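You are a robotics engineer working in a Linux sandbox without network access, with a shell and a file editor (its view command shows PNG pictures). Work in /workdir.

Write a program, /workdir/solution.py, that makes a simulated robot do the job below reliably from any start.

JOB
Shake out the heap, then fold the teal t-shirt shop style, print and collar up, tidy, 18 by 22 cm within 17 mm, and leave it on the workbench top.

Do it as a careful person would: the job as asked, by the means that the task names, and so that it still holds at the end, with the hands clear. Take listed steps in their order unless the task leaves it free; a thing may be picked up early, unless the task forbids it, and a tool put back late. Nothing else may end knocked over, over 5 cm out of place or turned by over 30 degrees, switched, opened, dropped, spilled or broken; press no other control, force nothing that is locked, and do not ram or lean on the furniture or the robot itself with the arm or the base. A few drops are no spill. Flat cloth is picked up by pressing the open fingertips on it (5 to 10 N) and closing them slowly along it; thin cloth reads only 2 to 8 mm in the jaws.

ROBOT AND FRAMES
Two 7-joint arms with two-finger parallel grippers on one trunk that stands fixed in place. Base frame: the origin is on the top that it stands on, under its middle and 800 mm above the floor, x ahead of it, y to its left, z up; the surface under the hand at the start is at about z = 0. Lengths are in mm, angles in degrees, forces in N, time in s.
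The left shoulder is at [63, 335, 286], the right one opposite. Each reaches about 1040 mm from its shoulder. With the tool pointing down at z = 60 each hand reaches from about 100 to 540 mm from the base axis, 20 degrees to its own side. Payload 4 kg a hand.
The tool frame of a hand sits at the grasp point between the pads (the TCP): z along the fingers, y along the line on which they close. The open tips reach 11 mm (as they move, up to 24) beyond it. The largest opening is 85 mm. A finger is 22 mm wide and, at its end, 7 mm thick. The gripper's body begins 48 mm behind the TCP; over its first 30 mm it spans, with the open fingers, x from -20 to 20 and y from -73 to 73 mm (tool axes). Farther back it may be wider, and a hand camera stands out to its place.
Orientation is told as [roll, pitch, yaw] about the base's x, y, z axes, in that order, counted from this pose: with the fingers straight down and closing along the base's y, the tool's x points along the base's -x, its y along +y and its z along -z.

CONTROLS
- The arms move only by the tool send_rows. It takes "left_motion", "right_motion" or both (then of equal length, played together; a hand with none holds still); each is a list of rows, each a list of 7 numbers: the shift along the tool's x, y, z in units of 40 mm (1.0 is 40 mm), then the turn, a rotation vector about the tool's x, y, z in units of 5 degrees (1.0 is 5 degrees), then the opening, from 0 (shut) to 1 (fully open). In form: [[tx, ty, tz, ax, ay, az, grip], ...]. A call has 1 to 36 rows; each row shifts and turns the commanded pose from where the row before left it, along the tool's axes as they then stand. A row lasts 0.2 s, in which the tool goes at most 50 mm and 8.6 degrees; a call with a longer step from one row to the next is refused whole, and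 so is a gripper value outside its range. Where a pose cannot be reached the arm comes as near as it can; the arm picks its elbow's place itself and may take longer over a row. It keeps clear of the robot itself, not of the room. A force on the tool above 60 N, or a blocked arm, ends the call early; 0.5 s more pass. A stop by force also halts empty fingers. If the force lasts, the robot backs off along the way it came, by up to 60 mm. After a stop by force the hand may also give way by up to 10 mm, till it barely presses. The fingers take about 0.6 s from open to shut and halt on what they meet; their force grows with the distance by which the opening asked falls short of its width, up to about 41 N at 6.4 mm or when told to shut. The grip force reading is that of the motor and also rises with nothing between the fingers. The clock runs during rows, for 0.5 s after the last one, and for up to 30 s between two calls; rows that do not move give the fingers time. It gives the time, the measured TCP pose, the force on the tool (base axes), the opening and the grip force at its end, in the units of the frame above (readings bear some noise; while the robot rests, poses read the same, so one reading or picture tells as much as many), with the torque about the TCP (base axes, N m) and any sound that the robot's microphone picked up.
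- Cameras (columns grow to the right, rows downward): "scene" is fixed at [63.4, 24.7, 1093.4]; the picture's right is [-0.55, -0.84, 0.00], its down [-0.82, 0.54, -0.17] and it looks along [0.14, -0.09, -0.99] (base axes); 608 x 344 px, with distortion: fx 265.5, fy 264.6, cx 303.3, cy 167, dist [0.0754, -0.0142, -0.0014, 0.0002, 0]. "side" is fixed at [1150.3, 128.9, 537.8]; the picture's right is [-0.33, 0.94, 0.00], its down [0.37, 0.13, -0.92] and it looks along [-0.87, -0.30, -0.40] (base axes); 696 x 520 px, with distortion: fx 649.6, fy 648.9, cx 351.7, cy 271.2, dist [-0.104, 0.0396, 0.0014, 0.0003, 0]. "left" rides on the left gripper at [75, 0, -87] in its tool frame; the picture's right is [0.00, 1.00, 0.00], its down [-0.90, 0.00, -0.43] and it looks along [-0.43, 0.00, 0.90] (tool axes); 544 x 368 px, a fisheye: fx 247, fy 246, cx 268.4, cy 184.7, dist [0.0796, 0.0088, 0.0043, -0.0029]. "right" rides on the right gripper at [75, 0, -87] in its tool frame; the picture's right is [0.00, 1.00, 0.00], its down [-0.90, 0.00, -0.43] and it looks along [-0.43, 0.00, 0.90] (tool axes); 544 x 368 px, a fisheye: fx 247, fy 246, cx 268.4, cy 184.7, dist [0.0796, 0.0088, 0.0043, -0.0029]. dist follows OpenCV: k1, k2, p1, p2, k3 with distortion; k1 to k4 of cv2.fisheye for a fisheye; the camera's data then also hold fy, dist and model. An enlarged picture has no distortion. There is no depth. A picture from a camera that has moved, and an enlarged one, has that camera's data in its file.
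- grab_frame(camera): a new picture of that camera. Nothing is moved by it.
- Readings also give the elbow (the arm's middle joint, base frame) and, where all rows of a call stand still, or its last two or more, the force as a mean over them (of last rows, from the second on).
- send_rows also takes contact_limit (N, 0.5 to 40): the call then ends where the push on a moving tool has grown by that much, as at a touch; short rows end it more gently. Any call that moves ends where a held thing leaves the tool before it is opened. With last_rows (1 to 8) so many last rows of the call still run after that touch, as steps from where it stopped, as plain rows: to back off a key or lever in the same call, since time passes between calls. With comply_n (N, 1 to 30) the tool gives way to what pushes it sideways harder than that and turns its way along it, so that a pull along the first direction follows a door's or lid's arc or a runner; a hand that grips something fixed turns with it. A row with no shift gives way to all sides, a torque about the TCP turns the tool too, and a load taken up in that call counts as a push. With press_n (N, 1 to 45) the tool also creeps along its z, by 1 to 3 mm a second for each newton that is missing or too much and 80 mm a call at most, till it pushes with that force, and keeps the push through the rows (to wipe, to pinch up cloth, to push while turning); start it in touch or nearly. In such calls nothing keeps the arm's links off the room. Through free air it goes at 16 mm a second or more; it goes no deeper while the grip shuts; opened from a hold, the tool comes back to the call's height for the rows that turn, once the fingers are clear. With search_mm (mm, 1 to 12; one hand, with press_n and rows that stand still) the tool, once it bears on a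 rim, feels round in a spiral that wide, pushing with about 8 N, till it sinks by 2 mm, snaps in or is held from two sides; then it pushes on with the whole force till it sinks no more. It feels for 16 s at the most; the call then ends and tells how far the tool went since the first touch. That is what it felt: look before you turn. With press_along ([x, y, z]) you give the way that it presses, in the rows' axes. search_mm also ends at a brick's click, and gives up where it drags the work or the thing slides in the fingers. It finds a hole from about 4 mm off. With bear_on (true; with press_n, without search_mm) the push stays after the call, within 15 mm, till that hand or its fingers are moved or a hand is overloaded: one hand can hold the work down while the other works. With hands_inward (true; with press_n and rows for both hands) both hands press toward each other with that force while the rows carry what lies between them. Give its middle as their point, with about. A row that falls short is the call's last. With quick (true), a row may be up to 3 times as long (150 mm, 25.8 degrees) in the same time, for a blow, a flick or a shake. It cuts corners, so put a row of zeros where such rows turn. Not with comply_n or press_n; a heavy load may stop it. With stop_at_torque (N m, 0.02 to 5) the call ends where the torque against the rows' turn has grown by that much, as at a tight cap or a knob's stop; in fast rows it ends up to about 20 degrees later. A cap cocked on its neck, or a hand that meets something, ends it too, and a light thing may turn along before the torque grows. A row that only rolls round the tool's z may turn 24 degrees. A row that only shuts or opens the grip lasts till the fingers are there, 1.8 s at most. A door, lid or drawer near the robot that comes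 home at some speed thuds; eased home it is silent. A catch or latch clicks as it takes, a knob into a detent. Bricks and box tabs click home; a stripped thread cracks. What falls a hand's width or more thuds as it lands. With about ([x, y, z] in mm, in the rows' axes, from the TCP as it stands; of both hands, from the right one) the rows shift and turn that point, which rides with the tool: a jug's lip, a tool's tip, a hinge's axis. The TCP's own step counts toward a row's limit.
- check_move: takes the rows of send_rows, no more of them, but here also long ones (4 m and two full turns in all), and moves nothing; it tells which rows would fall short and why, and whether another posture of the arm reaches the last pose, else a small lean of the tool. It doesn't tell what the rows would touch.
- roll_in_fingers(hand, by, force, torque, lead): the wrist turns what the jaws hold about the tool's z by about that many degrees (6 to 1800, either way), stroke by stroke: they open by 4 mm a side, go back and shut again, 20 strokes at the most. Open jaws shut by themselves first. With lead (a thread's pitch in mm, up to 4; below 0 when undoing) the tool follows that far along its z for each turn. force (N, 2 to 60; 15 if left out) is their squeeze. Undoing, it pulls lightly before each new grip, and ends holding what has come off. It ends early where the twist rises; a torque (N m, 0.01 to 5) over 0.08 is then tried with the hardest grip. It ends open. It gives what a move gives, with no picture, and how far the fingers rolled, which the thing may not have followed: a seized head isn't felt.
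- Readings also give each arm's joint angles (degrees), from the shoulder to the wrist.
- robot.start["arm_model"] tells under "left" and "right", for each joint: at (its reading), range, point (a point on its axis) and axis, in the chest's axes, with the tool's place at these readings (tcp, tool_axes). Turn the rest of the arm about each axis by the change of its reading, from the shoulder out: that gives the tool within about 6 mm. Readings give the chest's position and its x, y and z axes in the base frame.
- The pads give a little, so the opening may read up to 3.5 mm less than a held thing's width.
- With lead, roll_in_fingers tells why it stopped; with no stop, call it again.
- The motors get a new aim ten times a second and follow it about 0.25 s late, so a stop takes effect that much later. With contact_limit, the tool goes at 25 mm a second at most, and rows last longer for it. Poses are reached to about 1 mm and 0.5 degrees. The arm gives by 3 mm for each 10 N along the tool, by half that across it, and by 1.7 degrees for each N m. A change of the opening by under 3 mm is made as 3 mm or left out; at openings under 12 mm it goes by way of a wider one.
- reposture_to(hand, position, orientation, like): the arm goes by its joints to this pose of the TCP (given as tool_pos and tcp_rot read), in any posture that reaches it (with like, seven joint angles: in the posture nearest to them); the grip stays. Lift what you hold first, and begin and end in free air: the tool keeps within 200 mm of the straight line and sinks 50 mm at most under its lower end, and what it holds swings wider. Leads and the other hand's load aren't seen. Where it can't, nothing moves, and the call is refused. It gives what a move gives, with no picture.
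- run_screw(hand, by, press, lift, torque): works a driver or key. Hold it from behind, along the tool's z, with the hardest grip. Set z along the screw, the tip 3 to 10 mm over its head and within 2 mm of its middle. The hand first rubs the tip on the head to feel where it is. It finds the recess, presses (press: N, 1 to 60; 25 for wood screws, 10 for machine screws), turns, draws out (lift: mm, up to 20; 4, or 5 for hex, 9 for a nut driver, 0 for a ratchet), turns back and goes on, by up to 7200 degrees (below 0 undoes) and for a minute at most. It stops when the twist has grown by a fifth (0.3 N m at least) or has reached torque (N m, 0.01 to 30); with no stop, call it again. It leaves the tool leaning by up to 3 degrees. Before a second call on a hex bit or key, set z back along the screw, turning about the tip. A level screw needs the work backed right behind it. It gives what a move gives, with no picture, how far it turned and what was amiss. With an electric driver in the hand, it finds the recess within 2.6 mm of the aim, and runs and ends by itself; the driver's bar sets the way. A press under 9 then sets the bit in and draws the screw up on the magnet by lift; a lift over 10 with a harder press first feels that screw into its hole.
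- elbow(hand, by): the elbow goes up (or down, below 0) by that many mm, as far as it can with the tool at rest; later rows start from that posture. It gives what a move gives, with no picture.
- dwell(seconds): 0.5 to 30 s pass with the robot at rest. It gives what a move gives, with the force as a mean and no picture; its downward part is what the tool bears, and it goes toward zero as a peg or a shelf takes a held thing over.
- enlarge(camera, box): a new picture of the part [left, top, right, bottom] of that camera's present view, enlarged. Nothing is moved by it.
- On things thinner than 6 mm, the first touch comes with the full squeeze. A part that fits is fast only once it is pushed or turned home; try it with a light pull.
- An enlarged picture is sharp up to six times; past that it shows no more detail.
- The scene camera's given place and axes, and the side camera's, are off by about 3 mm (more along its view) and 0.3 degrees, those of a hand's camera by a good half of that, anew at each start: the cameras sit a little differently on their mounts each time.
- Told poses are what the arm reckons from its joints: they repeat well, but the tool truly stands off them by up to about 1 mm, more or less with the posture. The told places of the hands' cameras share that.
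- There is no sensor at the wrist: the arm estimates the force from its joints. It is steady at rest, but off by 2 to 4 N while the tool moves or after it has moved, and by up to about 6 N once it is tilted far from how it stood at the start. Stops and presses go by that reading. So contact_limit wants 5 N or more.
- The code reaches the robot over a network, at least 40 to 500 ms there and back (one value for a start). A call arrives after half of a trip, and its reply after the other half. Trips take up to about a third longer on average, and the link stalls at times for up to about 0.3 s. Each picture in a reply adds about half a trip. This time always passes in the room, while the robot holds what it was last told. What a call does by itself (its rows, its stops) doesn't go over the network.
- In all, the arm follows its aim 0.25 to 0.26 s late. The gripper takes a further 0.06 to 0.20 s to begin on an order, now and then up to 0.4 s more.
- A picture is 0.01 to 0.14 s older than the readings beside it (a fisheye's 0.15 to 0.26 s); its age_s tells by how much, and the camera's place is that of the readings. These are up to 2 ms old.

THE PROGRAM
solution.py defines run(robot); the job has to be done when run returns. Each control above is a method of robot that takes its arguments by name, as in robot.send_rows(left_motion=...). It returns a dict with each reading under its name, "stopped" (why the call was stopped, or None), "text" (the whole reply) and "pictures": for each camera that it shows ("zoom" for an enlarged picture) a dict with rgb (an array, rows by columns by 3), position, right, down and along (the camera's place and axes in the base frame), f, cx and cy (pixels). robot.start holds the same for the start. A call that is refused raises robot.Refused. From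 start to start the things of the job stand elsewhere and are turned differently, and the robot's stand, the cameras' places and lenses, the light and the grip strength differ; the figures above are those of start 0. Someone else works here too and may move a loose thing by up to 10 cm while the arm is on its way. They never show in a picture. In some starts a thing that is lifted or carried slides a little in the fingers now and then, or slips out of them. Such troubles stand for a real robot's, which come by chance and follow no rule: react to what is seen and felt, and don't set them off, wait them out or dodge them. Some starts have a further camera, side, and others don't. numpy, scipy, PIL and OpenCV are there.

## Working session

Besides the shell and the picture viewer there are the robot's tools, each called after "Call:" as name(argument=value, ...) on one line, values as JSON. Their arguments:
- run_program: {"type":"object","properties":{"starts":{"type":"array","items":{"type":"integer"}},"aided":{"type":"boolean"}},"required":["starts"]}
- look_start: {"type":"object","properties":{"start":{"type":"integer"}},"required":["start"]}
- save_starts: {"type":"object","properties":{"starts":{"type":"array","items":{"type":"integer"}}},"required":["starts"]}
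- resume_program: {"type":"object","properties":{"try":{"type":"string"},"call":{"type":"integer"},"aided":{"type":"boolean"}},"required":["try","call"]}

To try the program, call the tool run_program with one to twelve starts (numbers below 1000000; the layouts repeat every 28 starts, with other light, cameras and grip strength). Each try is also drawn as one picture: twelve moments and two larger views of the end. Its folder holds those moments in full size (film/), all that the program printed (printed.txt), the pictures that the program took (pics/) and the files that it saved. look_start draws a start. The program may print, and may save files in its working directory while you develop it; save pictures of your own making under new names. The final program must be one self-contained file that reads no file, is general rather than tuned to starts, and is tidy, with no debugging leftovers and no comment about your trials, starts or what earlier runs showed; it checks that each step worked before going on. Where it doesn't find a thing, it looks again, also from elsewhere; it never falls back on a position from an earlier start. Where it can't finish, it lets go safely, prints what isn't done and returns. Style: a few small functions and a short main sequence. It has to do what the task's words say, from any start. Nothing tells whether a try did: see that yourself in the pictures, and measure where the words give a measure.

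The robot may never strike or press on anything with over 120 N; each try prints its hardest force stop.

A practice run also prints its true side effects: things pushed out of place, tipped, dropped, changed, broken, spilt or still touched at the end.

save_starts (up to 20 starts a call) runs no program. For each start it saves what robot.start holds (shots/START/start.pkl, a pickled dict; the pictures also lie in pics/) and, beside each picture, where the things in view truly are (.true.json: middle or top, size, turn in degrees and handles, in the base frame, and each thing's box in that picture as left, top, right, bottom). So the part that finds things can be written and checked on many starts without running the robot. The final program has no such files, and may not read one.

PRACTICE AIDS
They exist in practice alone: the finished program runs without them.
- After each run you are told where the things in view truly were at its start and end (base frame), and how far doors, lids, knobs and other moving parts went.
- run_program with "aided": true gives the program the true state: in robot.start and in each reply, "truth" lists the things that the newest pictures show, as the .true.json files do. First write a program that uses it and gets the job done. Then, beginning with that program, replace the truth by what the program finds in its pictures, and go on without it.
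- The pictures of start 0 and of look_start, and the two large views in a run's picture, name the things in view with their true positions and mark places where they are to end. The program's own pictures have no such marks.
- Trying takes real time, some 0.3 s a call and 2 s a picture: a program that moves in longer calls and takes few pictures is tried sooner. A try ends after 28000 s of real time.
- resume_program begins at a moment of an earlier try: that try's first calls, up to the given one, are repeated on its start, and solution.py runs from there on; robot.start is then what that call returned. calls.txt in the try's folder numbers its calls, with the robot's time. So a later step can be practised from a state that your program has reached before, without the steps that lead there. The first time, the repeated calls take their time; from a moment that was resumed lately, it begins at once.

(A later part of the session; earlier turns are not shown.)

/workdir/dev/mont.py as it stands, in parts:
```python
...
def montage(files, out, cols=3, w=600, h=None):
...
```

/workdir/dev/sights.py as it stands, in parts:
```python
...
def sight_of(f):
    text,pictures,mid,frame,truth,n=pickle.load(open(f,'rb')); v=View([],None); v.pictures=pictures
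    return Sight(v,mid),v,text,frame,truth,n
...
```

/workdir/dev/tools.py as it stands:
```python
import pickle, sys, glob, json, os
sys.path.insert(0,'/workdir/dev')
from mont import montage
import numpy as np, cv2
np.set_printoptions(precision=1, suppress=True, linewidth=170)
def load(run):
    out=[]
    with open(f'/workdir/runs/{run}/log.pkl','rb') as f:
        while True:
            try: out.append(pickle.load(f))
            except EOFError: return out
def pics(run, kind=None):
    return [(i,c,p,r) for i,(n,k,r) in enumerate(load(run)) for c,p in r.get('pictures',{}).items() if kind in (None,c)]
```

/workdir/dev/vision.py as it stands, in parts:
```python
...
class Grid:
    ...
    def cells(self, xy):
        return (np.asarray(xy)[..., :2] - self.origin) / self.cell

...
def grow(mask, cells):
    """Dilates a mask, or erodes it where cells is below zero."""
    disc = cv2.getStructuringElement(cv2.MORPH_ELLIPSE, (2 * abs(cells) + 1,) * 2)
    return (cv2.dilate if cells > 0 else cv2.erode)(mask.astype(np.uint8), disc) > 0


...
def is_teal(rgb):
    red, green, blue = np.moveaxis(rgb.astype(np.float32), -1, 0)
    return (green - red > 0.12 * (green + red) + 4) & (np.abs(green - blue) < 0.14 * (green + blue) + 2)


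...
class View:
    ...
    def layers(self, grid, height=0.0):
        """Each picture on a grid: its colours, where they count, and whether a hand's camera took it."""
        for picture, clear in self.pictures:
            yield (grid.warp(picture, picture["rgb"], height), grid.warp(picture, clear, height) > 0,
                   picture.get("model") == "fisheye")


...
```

```bash
cd /workdir && grep -h -A1 'folding - ready' runs/01[456]_start*/log.txt | grep TRUTH | cut -c1-60 | sort | uniq -c | sort -rn | head -50; grep -h -A1 'made 3' runs/016_start56/log.txt | grep TRUTH | head -2
```

```text
      1 TRUTH open=0.95 top=39.0 size=[299. 369.] {'centre': [300.0,
      1 TRUTH open=0.94 top=31.0 size=[306. 368.] {'centre': [335.0,
      1 TRUTH open=0.94 top=27.0 size=[391. 350.] {'centre': [233.0,
      1 TRUTH open=0.93 top=35.0 size=[345. 304.] {'centre': [300.0,
      1 TRUTH open=0.93 top=32.0 size=[361. 286.] {'centre': [299.0,
      1 TRUTH open=0.93 top=32.0 size=[281. 351.] {'centre': [300.0,
      1 TRUTH open=0.93 top=31.0 size=[340. 292.] {'centre': [300.0,
      1 TRUTH open=0.93 top=30.0 size=[286. 356.] {'centre': [294.0,
      1 TRUTH open=0.93 top=29.0 size=[363. 303.] {'centre': [294.0,
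      1 TRUTH open=0.93 top=29.0 size=[347. 303.] {'centre': [293.0,
      1 TRUTH open=0.92 top=35.0 size=[372. 288.] {'centre': [299.0,
      1 TRUTH open=0.92 top=30.0 size=[383. 348.] {'centre': [345.0,
      1 TRUTH open=0.92 top=30.0 size=[355. 297.] {'centre': [283.0,
      1 TRUTH open=0.91 top=33.0 size=[367. 349.] {'centre': [247.0,
      1 TRUTH open=0.91 top=32.0 size=[350. 369.] {'centre': [204.0,
      1 TRUTH open=0.91 top=31.0 size=[292. 355.] {'centre': [294.0,
      1 TRUTH open=0.91 top=31.0 size=[289. 354.] {'centre': [313.0,
      1 TRUTH open=0.91 top=28.0 size=[404. 333.] {'centre': [217.0,
      1 TRUTH open=0.9 top=38.0 size=[345. 364.] {'centre': [225.0, 
      1 TRUTH open=0.9 top=31.0 size=[384. 355.] {'centre': [215.0, 
      1 TRUTH open=0.9 top=31.0 size=[352. 363.] {'centre': [289.0, 
      1 TRUTH open=0.9 top=27.0 size=[394. 354.] {'centre': [249.0, 
      1 TRUTH open=0.89 top=58.0 size=[405. 344.] {'centre': [292.0,
      1 TRUTH open=0.89 top=38.0 size=[371. 351.] {'centre': [247.0,
      1 TRUTH open=0.88 top=52.0 size=[378. 337.] {'centre': [286.0,
      1 TRUTH open=0.87 top=34.0 size=[365. 347.] {'centre': [175.0,
TRUTH open=0.27 top=41.0 size=[211. 169.] {'centre': [348.0, -301.0, 14.0], 'own_corners': [[411.0, -371.0, 11.0], [344.0, -389.0, 11.0], [289.0, -346.0, 10.0], [410.0, -291.0, 9.0]], 'neck': [383.0, -399.0, 2.0]}
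TRUTH open=0.27 top=39.0 size=[194. 167.] {'centre': [341.0, -306.0, 14.0], 'own_corners': [[391.0, -368.0, 13.0], [351.0, -384.0, 8.0], [287.0, -383.0, 8.0], [407.0, -283.0, 10.0]], 'neck': [394.0, -401.0, 2.0]}
```

```bash
cd /workdir && rm -f v/a.png; python3 dev/sights.py 6 016_start62:1:11 016_start77:9:14 016_start73:1:13
```

```text
(no output)
```

View /workdir/v/a.png

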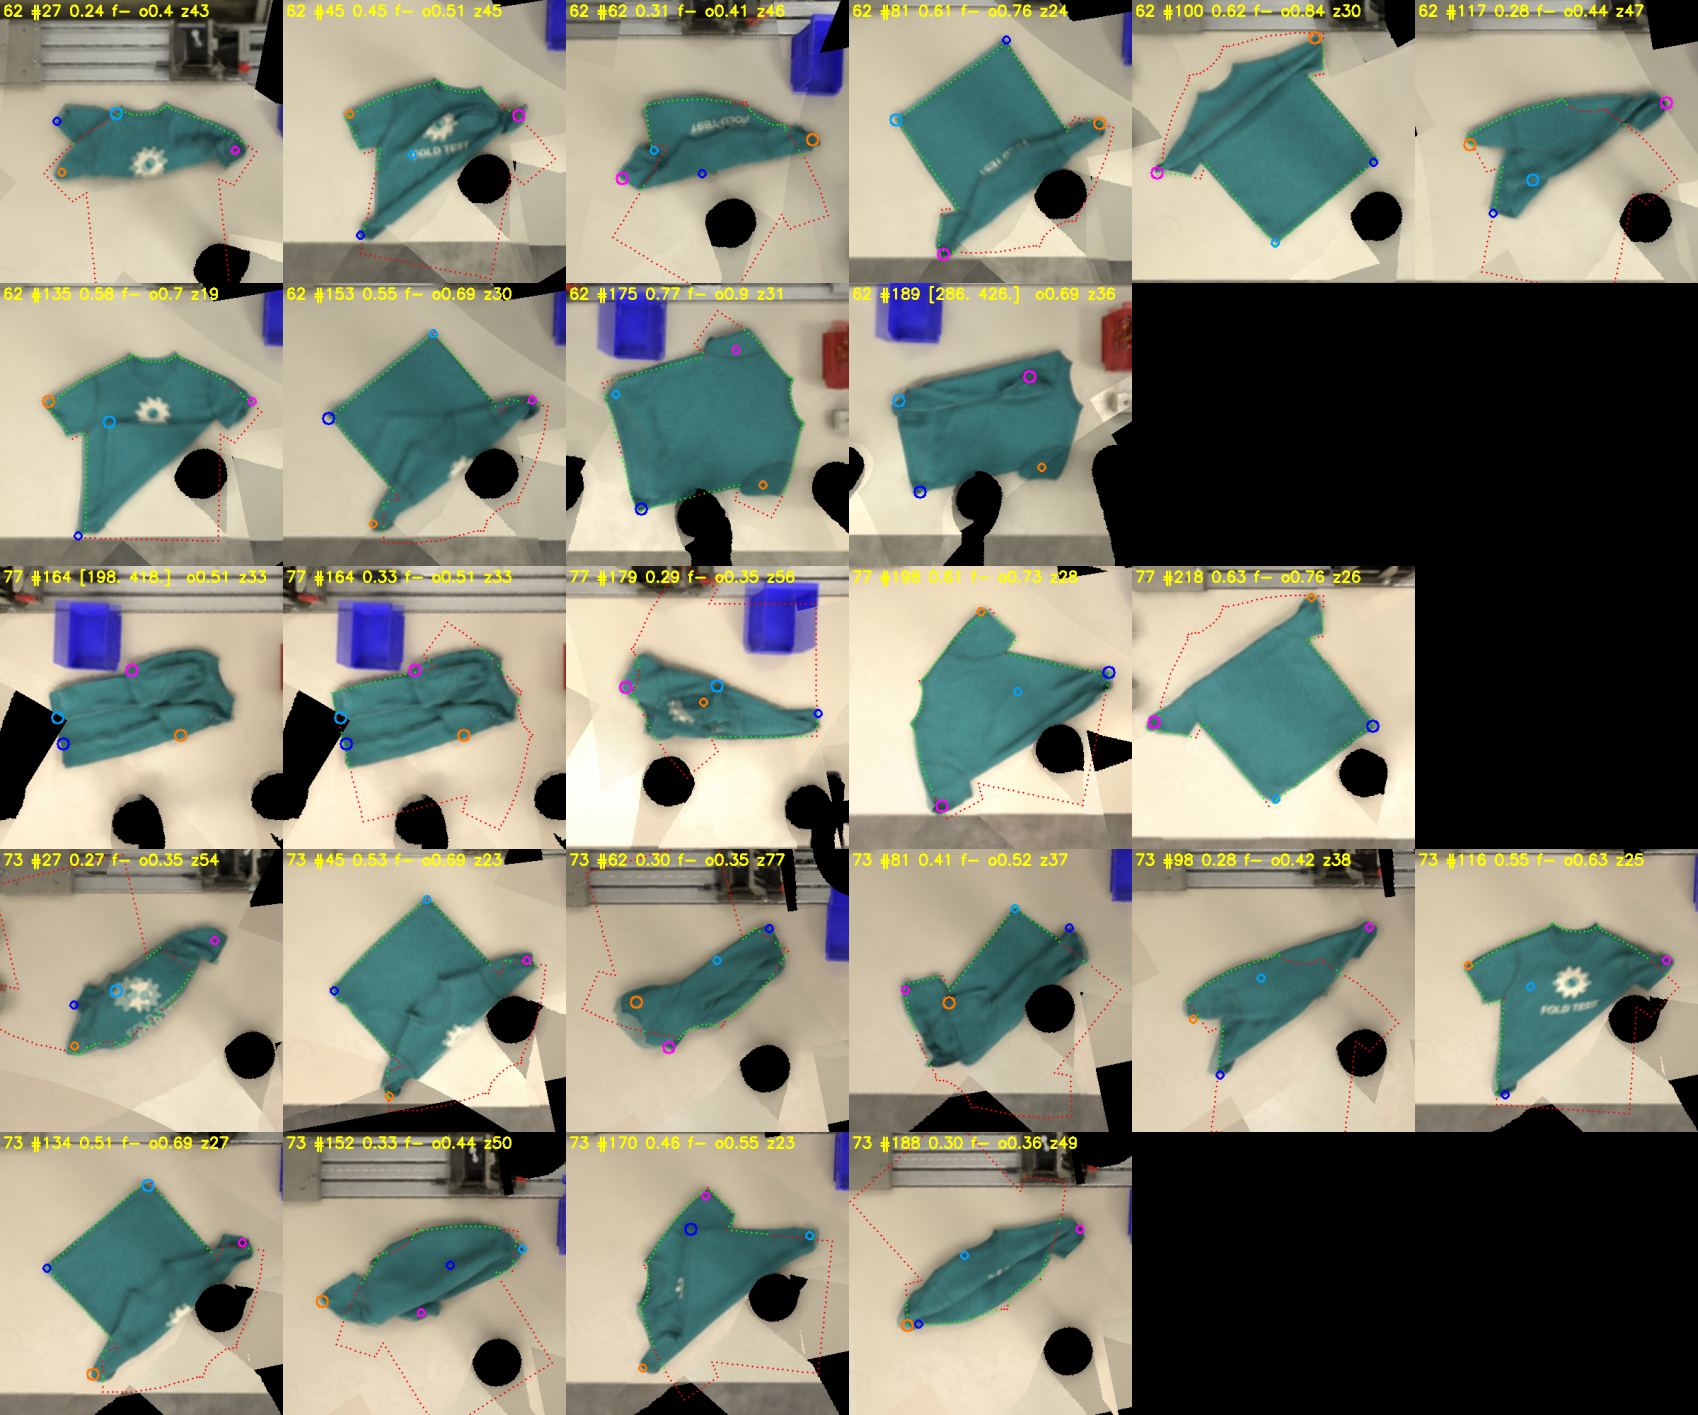

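```bash
cd /workdir && for s in 77:133:149 65:136:151 62:233:250 81:113:129; do IFS=: read a b c <<< "$s"; echo "=== $a"; awk -v b="#$((b+1)) " -v c="#$((c-4)) " 'index($0,b)==1{p=1} index($0,c)==1{p=0} p' runs/016_start$a/log.txt | grep -v reposture | cut -c1-170 | grep -v '^NOTE' | tail -22; done
```

```text
=== 77
     l p=[393.0, -166.8, 37.7] r=[0, -32, -166] F=[-0.8, -1.6, 1.1] w=44.4 g=0.0 q=[38, 69, -15, 48, -13, 80, -55]
     r p=[246.2, -199.8, 41.4] r=[0, -10, -166] F=[1.3, 0.0, 0.6] w=43.9 g=0.1 q=[29, 30, -2, 137, -4, 23, -13]
#137 send_rows t=466.4 real=2250 left_motion=7 contact_limit=6 STOP=stopped in row 5 (left hand): the force on the tool changed by as much as was asked; the commanded p
     l p=[393.8, -167.8, 27.1] r=[0, -32, -166] F=[-0.2, -1.7, 3.3] w=44.9 g=0.6 q=[38, 70, -15, 48, -13, 80, -55]
#138 send_rows t=468.3 real=2264 right_motion=7 contact_limit=6 STOP=stopped in row 5 (right hand): the force on the tool changed by as much as was asked; the commanded 
     r p=[245.9, -199.9, 27.2] r=[0, -10, -166] F=[2.7, 0.9, 2.5] w=43.9 g=0.6 q=[29, 32, -2, 138, -5, 20, -13]
#139 send_rows t=470.9 real=2289 left_motion=9 right_motion=9
     l p=[387.7, -146.9, 28.6] r=[0, -32, -166] F=[-1.1, -1.8, 3.0] w=3.2 g=42.7 q=[36, 67, -15, 55, -13, 76, -53]
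     r p=[240.9, -179.6, 29.0] r=[0, -10, -166] F=[1.4, -2.3, 6.6] w=2.8 g=39.2 q=[32, 32, -3, 136, -6, 21, -16]
#140 send_rows t=472.9 real=2308 left_motion=6 right_motion=6
     l p=[376.9, -109.4, 108.8] r=[4, -29, -167] F=[-0.3, -2.0, 0.3] w=3.2 g=42.5 q=[32, 53, -16, 69, -14, 72, -52]
     r p=[231.2, -147.7, 108.6] r=[-9, -6, -166] F=[-0.2, -1.0, -1.6] w=2.8 g=39.1 q=[25, 16, -11, 137, -14, 30, -10]
#141 send_rows t=475.5 real=2333 left_motion=8 right_motion=8
     l p=[342.8, 47.3, 180.5] r=[-14, -39, -161] F=[-0.8, -2.9, -0.3] w=3.2 g=42.6 q=[24, 47, -14, 76, -11, 93, -48]
     r p=[187.6, 13.6, 184.4] r=[0, 0, -166] F=[0.7, -1.7, -1.3] w=2.8 g=39.2 q=[64, 17, -7, 112, 2, 51, -58]
#142 send_rows t=478.3 real=2365 left_motion=10 right_motion=10
     l p=[292.0, 230.6, 42.6] r=[13, -29, -169] F=[-0.3, -2.9, 0.5] w=3.2 g=42.6 q=[-11, 42, -16, 122, -13, 43, -6]
     r p=[144.7, 178.8, 44.4] r=[-14, 6, -167] F=[0.9, -0.9, 1.9] w=2.8 g=39.1 q=[78, 40, -4, 108, 7, 18, -73]
#143 send_rows t=481.0 real=2391 left_motion=9 right_motion=9
     l p=[285.0, 260.1, 177.4] r=[13, -29, -169] F=[1.0, -2.0, -0.5] w=36.1 g=0.2 q=[-17, 22, -16, 118, -13, 68, -6]
     r p=[137.9, 207.4, 180.5] r=[-14, 6, -167] F=[-0.3, -0.1, 0.5] w=35.6 g=0.1 q=[78, 29, -5, 95, 5, 42, -72]
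     r p=[340.5, -13.6, 451.4] r=[0, 29, -60] F=[0.4, -0.3, -0.5] w=35.6 g=0.0 q=[12, 13, -21, 73, -25, 93, 86]
=== 65
     r p=[260.4, -205.5, 174.1] r=[0, -7, -166] F=[-1.0, -0.2, 1.2] w=85.3 g=0.0 q=[27, 7, -2, 128, -2, 52, -13]
     l p=[400.9, -169.7, 170.3] r=[0, -31, -166] F=[0.0, -1.4, 1.9] w=84.7 g=0.0 q=[39, 62, -14, 38, -15, 96, -60]
#139 send_rows t=454.5 real=2573 left_motion=6 right_motion=6
     l p=[400.2, -169.2, 38.7] r=[0, -32, -166] F=[-0.9, -1.4, 2.4] w=44.1 g=0.1 q=[38, 70, -15, 45, -13, 83, -55]
     r p=[260.9, -207.3, 41.5] r=[0, -7, -166] F=[-0.8, 0.7, 1.2] w=44.4 g=0.1 q=[28, 29, -2, 139, -2, 20, -14]
#140 send_rows t=456.0 real=2582 left_motion=7 contact_limit=6 STOP=stopped in row 5 (left hand): the force on the tool changed by as much as was asked; the commanded p
     l p=[400.6, -169.7, 28.0] r=[0, -32, -166] F=[-0.5, -0.7, 3.1] w=44.1 g=0.2 q=[38, 71, -14, 46, -13, 81, -55]
#141 send_rows t=457.6 real=2592 right_motion=7 contact_limit=6 STOP=stopped in row 5 (right hand): the force on the tool changed by as much as was asked; the commanded 
     r p=[260.5, -206.6, 27.0] r=[0, -7, -166] F=[-1.5, 0.6, 5.0] w=44.4 g=0.0 q=[28, 32, -2, 139, -2, 16, -14]
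#142 send_rows t=460.0 real=2615 left_motion=9 right_motion=9
     l p=[395.4, -149.2, 29.5] r=[0, -32, -166] F=[0.1, -3.4, 4.8] w=4.1 g=6.6 q=[36, 68, -15, 52, -13, 78, -53]
     r p=[255.9, -186.0, 28.9] r=[0, -7, -166] F=[0.9, 0.1, 9.0] w=3.5 g=33.4 q=[32, 32, -2, 138, -3, 17, -16]
#143 send_rows t=463.0 real=2652 left_motion=12 right_motion=12
     l p=[356.4, 19.0, 176.4] r=[-15, -38, -160] F=[-0.6, -1.2, 2.1] w=4.1 g=5.9 q=[27, 50, -14, 69, -11, 96, -51]
     r p=[209.0, -13.4, 183.7] r=[0, 0, -166] F=[-0.2, 0.5, 0.2] w=3.5 g=32.9 q=[62, 15, -3, 114, 1, 51, -52]
#144 send_rows t=466.0 real=2688 left_motion=11 right_motion=11
     l p=[300.9, 225.9, 43.0] r=[13, -30, -170] F=[-2.3, -2.2, 2.5] w=4.1 g=5.7 q=[-11, 42, -16, 120, -13, 44, -6]
     r p=[158.9, 183.7, 45.4] r=[-14, 6, -167] F=[-1.2, -0.3, 1.8] w=3.5 g=33.0 q=[78, 40, -2, 107, 5, 18, -70]
#145 send_rows t=468.6 real=2705 left_motion=9 right_motion=9
     l p=[293.4, 255.0, 178.0] r=[13, -29, -170] F=[0.6, -2.3, -0.1] w=36.0 g=0.0 q=[-16, 23, -16, 116, -13, 68, -6]
     r p=[151.3, 212.3, 181.1] r=[-14, 6, -167] F=[-0.8, 0.6, -0.3] w=36.5 g=0.1 q=[78, 30, -3, 94, 3, 42, -69]
     r p=[351.1, -13.2, 450.9] r=[0, 29, -60] F=[-0.3, 1.8, 0.6] w=36.5 g=0.1 q=[14, 14, -18, 71, -25, 94, 86]
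=== 62
     l p=[427.0, -157.2, 27.1] r=[0, -32, -163] F=[-0.8, -0.8, 1.4] w=44.9 g=0.0 q=[36, 72, -12, 43, -15, 83, -55]
#238 send_rows t=805.8 real=3506 right_motion=7 contact_limit=6 STOP=stopped in row 6 (right hand): the force on the tool changed by as much as was asked; the commanded 
     r p=[285.4, -205.1, 26.2] r=[0, -4, 166] F=[-0.4, 1.4, 4.4] w=44.4 g=0.1 q=[25, 31, -2, 139, -5, 12, -36]
#239 send_rows t=808.3 real=3526 left_motion=9 right_motion=9
     l p=[421.2, -137.3, 29.3] r=[0, -32, -163] F=[-1.0, -2.3, 0.5] w=2.7 g=40.6 q=[35, 69, -12, 50, -15, 79, -52]
     r p=[289.3, -187.1, 28.1] r=[0, -4, 167] F=[0.5, -1.6, 7.6] w=1.5 g=40.9 q=[28, 32, -2, 137, -5, 14, -37]
#240 send_rows t=812.5 real=3563 left_motion=13 right_motion=13
     l p=[386.8, -45.2, 148.7] r=[33, -16, -168] F=[-0.4, 1.4, -2.3] w=2.4 g=41.0 q=[4, 36, -35, 110, -31, 28, -22]
     r p=[261.6, -107.9, 157.6] r=[-17, -4, 167] F=[0.8, -0.5, 1.3] w=1.5 g=41.1 q=[25, 7, -8, 136, -28, 30, -23]
#241 elbow t=814.2 real=3575 hand=left by=200
     l p=[386.8, -45.2, 148.5] r=[33, -16, -168] F=[0.6, 1.4, -3.0] w=2.4 g=41.0 q=[18, 32, -14, 111, -50, 36, -5]
     left hand out of reach, approached as far as the arm can: row 1
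#242 send_rows t=817.1 real=3596 left_motion=7 right_motion=7
     l p=[373.8, 27.6, 178.5] r=[-4, -35, -162] F=[-1.9, -1.5, -2.0] w=2.4 g=40.9 q=[29, 43, 0, 77, -21, 88, -39]
     r p=[235.3, -13.1, 189.7] r=[-5, 1, 166] F=[2.0, 0.3, 1.0] w=1.5 g=40.5 q=[59, 13, -2, 116, 0, 46, -74]
#243 send_rows t=820.0 real=3620 left_motion=11 right_motion=11
     l p=[310.1, 223.2, 44.6] r=[1, -20, -164] F=[-1.0, -0.9, -0.1] w=2.4 g=41.0 q=[14, 36, 3, 123, -18, 41, -12]
     r p=[176.5, 191.5, 45.6] r=[0, 0, 166] F=[0.9, 0.6, 2.7] w=1.2 g=40.7 q=[76, 47, -2, 87, 2, 46, -93]
#244 send_rows t=822.7 real=3632 left_motion=9 right_motion=9
     l p=[301.2, 251.7, 175.3] r=[1, -20, -164] F=[-0.6, 0.9, -1.3] w=36.4 g=0.1 q=[12, 17, 6, 118, -11, 64, -16]
     r p=[167.7, 219.9, 176.6] r=[0, 0, 167] F=[0.0, 0.3, -0.2] w=36.0 g=0.0 q=[78, 40, -2, 73, 2, 67, -93]
     r p=[328.6, 50.7, 452.0] r=[0, 22, -60] F=[1.0, 0.7, 0.8] w=36.0 g=0.0 q=[31, 18, -15, 64, -16, 94, 73]
=== 81
     l p=[416.8, -162.0, 39.1] r=[0, -31, -162] F=[1.0, 0.1, 0.6] w=44.0 g=0.0 q=[37, 69, -12, 47, -15, 81, -56]
     r p=[286.4, -206.7, 41.8] r=[0, -3, -162] F=[2.0, -0.1, 0.3] w=44.0 g=0.1 q=[27, 28, -1, 138, -1, 17, -9]
#117 send_rows t=392.3 real=2198 left_motion=7 contact_limit=6 STOP=stopped in row 5 (left hand): the force on the tool changed by as much as was asked; the commanded p
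     l p=[416.8, -162.0, 26.8] r=[0, -31, -162] F=[-0.1, 1.1, 3.0] w=44.0 g=0.0 q=[37, 70, -12, 47, -15, 80, -56]
#118 send_rows t=394.0 real=2213 right_motion=7 contact_limit=6 STOP=stopped in row 6 (right hand): the force on the tool changed by as much as was asked; the commanded 
     r p=[287.3, -206.6, 26.6] r=[0, -3, -162] F=[0.8, -0.4, 3.3] w=44.4 g=0.3 q=[27, 32, -1, 138, -1, 14, -8]
#119 send_rows t=396.5 real=2237 left_motion=9 right_motion=9
     l p=[410.3, -141.5, 28.5] r=[0, -31, -162] F=[0.0, 0.1, 5.8] w=3.2 g=31.6 q=[35, 67, -13, 54, -15, 76, -54]
     r p=[280.5, -186.2, 28.5] r=[0, -3, -162] F=[1.5, -0.1, 7.2] w=6.0 g=5.7 q=[32, 31, 0, 137, -2, 15, -12]
#120 send_rows t=398.5 real=2259 left_motion=7 right_motion=7
     l p=[402.8, -125.4, 69.7] r=[6, -28, -163] F=[-0.9, 1.2, -0.5] w=3.2 g=30.9 q=[33, 57, -14, 68, -16, 66, -51]
     r p=[275.2, -173.4, 72.7] r=[-6, -1, -162] F=[0.0, 0.1, -1.8] w=3.6 g=34.0 q=[20, 23, -11, 138, -4, 20, -9]
#121 send_rows t=401.7 real=2293 left_motion=9 right_motion=9
     l p=[359.6, 19.0, 177.5] r=[-18, -37, -156] F=[-0.4, -0.7, 1.8] w=3.2 g=31.1 q=[28, 50, -11, 68, -13, 97, -53]
     r p=[222.5, -20.8, 184.6] r=[-3, 3, -162] F=[1.0, 0.3, -1.2] w=3.6 g=33.8 q=[53, 12, -10, 118, 3, 45, -47]
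#122 send_rows t=405.2 real=2333 left_motion=11 right_motion=11
     l p=[292.9, 222.4, 43.2] r=[10, -30, -165] F=[-0.7, -1.2, 0.8] w=3.2 g=30.9 q=[-6, 41, -12, 122, -16, 44, -8]
     r p=[159.2, 179.6, 47.2] r=[0, 0, -162] F=[1.4, -0.4, -1.2] w=3.6 g=33.5 q=[74, 46, -8, 91, 8, 44, -68]
#123 send_rows t=408.4 real=2354 left_motion=9 right_motion=9
     l p=[282.3, 251.9, 176.9] r=[10, -30, -165] F=[1.3, 0.8, 1.1] w=36.0 g=0.1 q=[-12, 22, -13, 118, -14, 68, -10]
     r p=[149.9, 208.8, 176.8] r=[0, 0, -162] F=[0.6, 0.8, 0.3] w=36.4 g=0.0 q=[75, 39, -9, 76, 6, 65, -67]
     r p=[346.2, -20.8, 450.6] r=[0, 29, -60] F=[0.5, -0.4, -0.8] w=36.4 g=0.1 q=[12, 14, -19, 72, -24, 94, 87]
```

```bash
cd /workdir && cat > dev/t49.py <<'E'
from sights import *
ims=[]
for a in sys.argv[1:]:
    run,i=a.split(':'); f=sorted(glob.glob(f'runs/{run}/sight*.pkl'))[int(i)]
    s,v,text,frame,truth,n=sight_of(f)
    c=s.grid.cells(s.middle).astype(int); sl=np.s_[c[1]-90:c[1]+90,c[0]-90:c[0]+90]
    for rgb,clear,close in v.layers(s.grid,4):
        im=rgb[...,::-1].copy(); im[~clear]//=3; t=is_teal(rgb); e=t&~grow(t,-1); im[e]=(0,0,255); ims.append(cv2.resize(im[sl],None,fx=2,fy=2))
    ims.append(cv2.resize(np.dstack([s.mask*255,s.printed*255,s.mask*0]).astype(np.uint8)[sl],None,fx=2,fy=2))
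montage(ims,'v/a.png',4,360)
E
rm -f v/a.png; python3 dev/t49.py 016_start62:14 016_start81:7 016_start58:6
```

```text
(no output)
```

View /workdir/v/a.png

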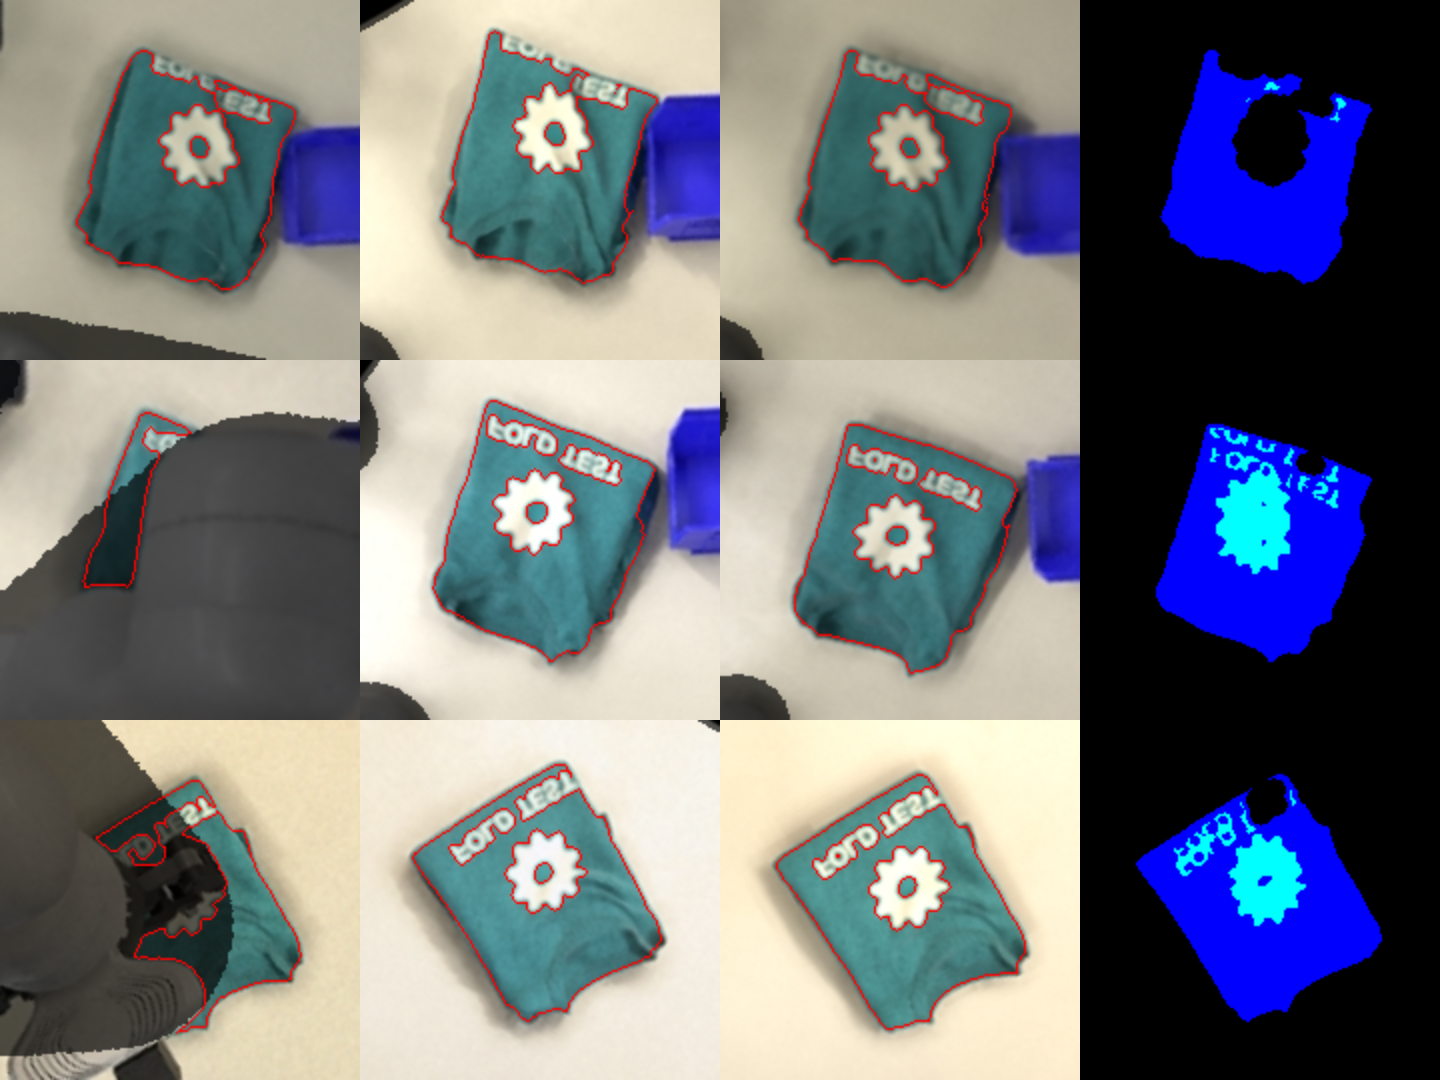

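```bash
cd /workdir && grep -l 'leant' runs/01[3-6]_start*/log.txt | while read f; do echo $f; grep -c leant $f; grep leant $f | cut -c1-150; done; awk 'index($0,"#150 ")==1{p=1} index($0,"#164 ")==1{p=0} p' runs/016_start64/log.txt | cut -c1-190 | grep -v '^TRUTH'
```

```text
runs/016_start64/log.txt
1
     the left forearm leant on something, up to 14 N
#150 grab_frame t=None real=2354 camera=right
NOTE #150 t=534.6 rect [189. 436.] made 2 bounds [[-95.0, -423.0], [95.0, 13.0]] fill 0.89 print 0 frame [ 279. -216.  198.] tidy True
NOTE #150 t=534.6 fold cost 45 own 83 via [[[61, -45], [61, -45], [61, -402]], [[-70, -29], [-70, -29], [-70, -418]]]
NOTE #150 t=534.6 grip left cost 35 swivel 0 lean 0.0
NOTE #150 t=534.6 grip right cost 5 swivel 0 lean 3.5
NOTE #150 t=534.6 grip left cost 35 swivel 0 lean 0.0
#151 reposture_to t=544.4 real=2366 hand=right position=[344, -188, 174] like=[26, 14, 0, 118, 0, 51, -8]
     r p=[344.1, -187.2, 173.6] r=[0, -4, -162] F=[1.4, -1.0, 2.3] w=85.2 g=0.1 q=[27, 14, 1, 118, -1, 52, -7]
#152 reposture_to t=549.1 real=2372 hand=left position=[214, -213, 174] like=[74, 41, 0, 72, 0, 67, 88]
     l p=[213.4, -212.7, 173.7] r=[0, 0, 18] F=[-1.1, 1.8, 1.1] w=85.2 g=0.1 q=[73, 41, -3, 72, 2, 67, 86]
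     the left forearm leant on something, up to 14 N
#153 send_rows t=551.0 real=2377 left_motion=6 right_motion=6
     l p=[213.1, -214.0, 41.6] r=[0, 0, 18] F=[-1.6, 1.1, 0.0] w=44.4 g=0.0 q=[72, 51, -3, 79, 2, 50, 86]
     r p=[344.4, -188.4, 42.2] r=[0, -3, -162] F=[0.0, 0.4, 0.8] w=44.4 g=0.0 q=[26, 32, 1, 127, -2, 25, -6]
#154 send_rows t=552.9 real=2392 left_motion=7 contact_limit=6 STOP=stopped in row 6 (left hand): the force on the tool changed by as much as was asked; the commanded p
     l p=[213.4, -214.1, 25.8] r=[0, 0, 18] F=[-1.4, 1.9, 2.9] w=44.4 g=0.5 q=[72, 52, -3, 80, 3, 49, 86]
#155 send_rows t=554.7 real=2407 right_motion=7 contact_limit=6 STOP=stopped in row 5 (right hand): the force on the tool changed by as much as was asked; the commanded 
     r p=[344.8, -187.9, 26.3] r=[0, -3, -162] F=[-0.6, -0.1, 3.6] w=44.9 g=0.8 q=[26, 34, 0, 128, -2, 22, -6]
#156 send_rows t=557.2 real=2435 left_motion=9 right_motion=9
     l p=[206.7, -194.4, 27.7] r=[0, 0, 18] F=[1.5, -0.8, 1.5] w=0.0 g=13.1 q=[72, 50, -3, 85, 3, 45, 85]
     r p=[338.9, -168.0, 28.3] r=[0, -3, -162] F=[0.0, -3.0, 8.6] w=7.1 g=5.5 q=[29, 34, 0, 127, -2, 22, -8]
#157 send_rows t=560.3 real=2471 left_motion=8
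     l p=[206.5, -192.6, 156.1] r=[0, 0, 18] F=[-1.1, 0.4, 0.5] w=44.4 g=0.0 q=[55, 44, -35, 79, 26, 65, 69]
     left hand out of reach, approached as far as the arm can: row 7 (row 7: the arm would meet the other arm; short by 29.0 mm and 0.0 degrees)
#158 send_rows t=562.6 real=2486 right_motion=8
     r p=[337.1, -167.3, 221.8] r=[0, -3, -162] F=[-0.5, -0.6, 0.3] w=44.4 g=0.0 q=[30, 10, 1, 113, -1, 60, -10]
REFUSED reposture_to left [342. 204. 451.] it found no way there; nothing moved
#159 reposture_to t=565.1 real=2490 hand=right position=[387, -272, 354] like=[10, 7, 0, 91, 0, 87, 0]
     r p=[387.0, -271.8, 353.9] r=[0, -5, -170] F=[0.7, 0.4, -0.3] w=44.4 g=0.1 q=[13, 6, 4, 91, 0, 87, 1]
#160 reposture_to t=569.4 real=2495 hand=left position=[342, 204, 451] like=[-1, 6, 0, 81, 0, 107, 121]
     l p=[341.5, 204.1, 450.9] r=[0, 29, 60] F=[-1.5, 0.3, -1.7] w=44.4 g=0.2 q=[-20, 7, -22, 80, -24, 106, 114]
#161 reposture_to t=576.0 real=2503 hand=right position=[353, -129, 452] like=[19, 12, 0, 70, 0, 108, 121]
     r p=[352.5, -129.5, 452.0] r=[0, 22, -40] F=[0.3, -0.3, 1.6] w=44.4 g=0.2 q=[7, 13, -16, 70, -16, 108, 114]
#162 send_rows t=577.4 real=2505 left_motion=1 right_motion=1
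     l p=[342.1, 203.4, 451.1] r=[0, 29, 60] F=[-0.8, 2.2, -2.8] w=85.2 g=0.2 q=[-19, 7, -22, 80, -24, 106, 113]
     r p=[352.6, -129.6, 452.4] r=[0, 22, -40] F=[0.1, -0.2, 1.6] w=85.2 g=0.1 q=[7, 13, -16, 69, -16, 108, 114]
#163 grab_frame t=None real=2506 camera=scene
```

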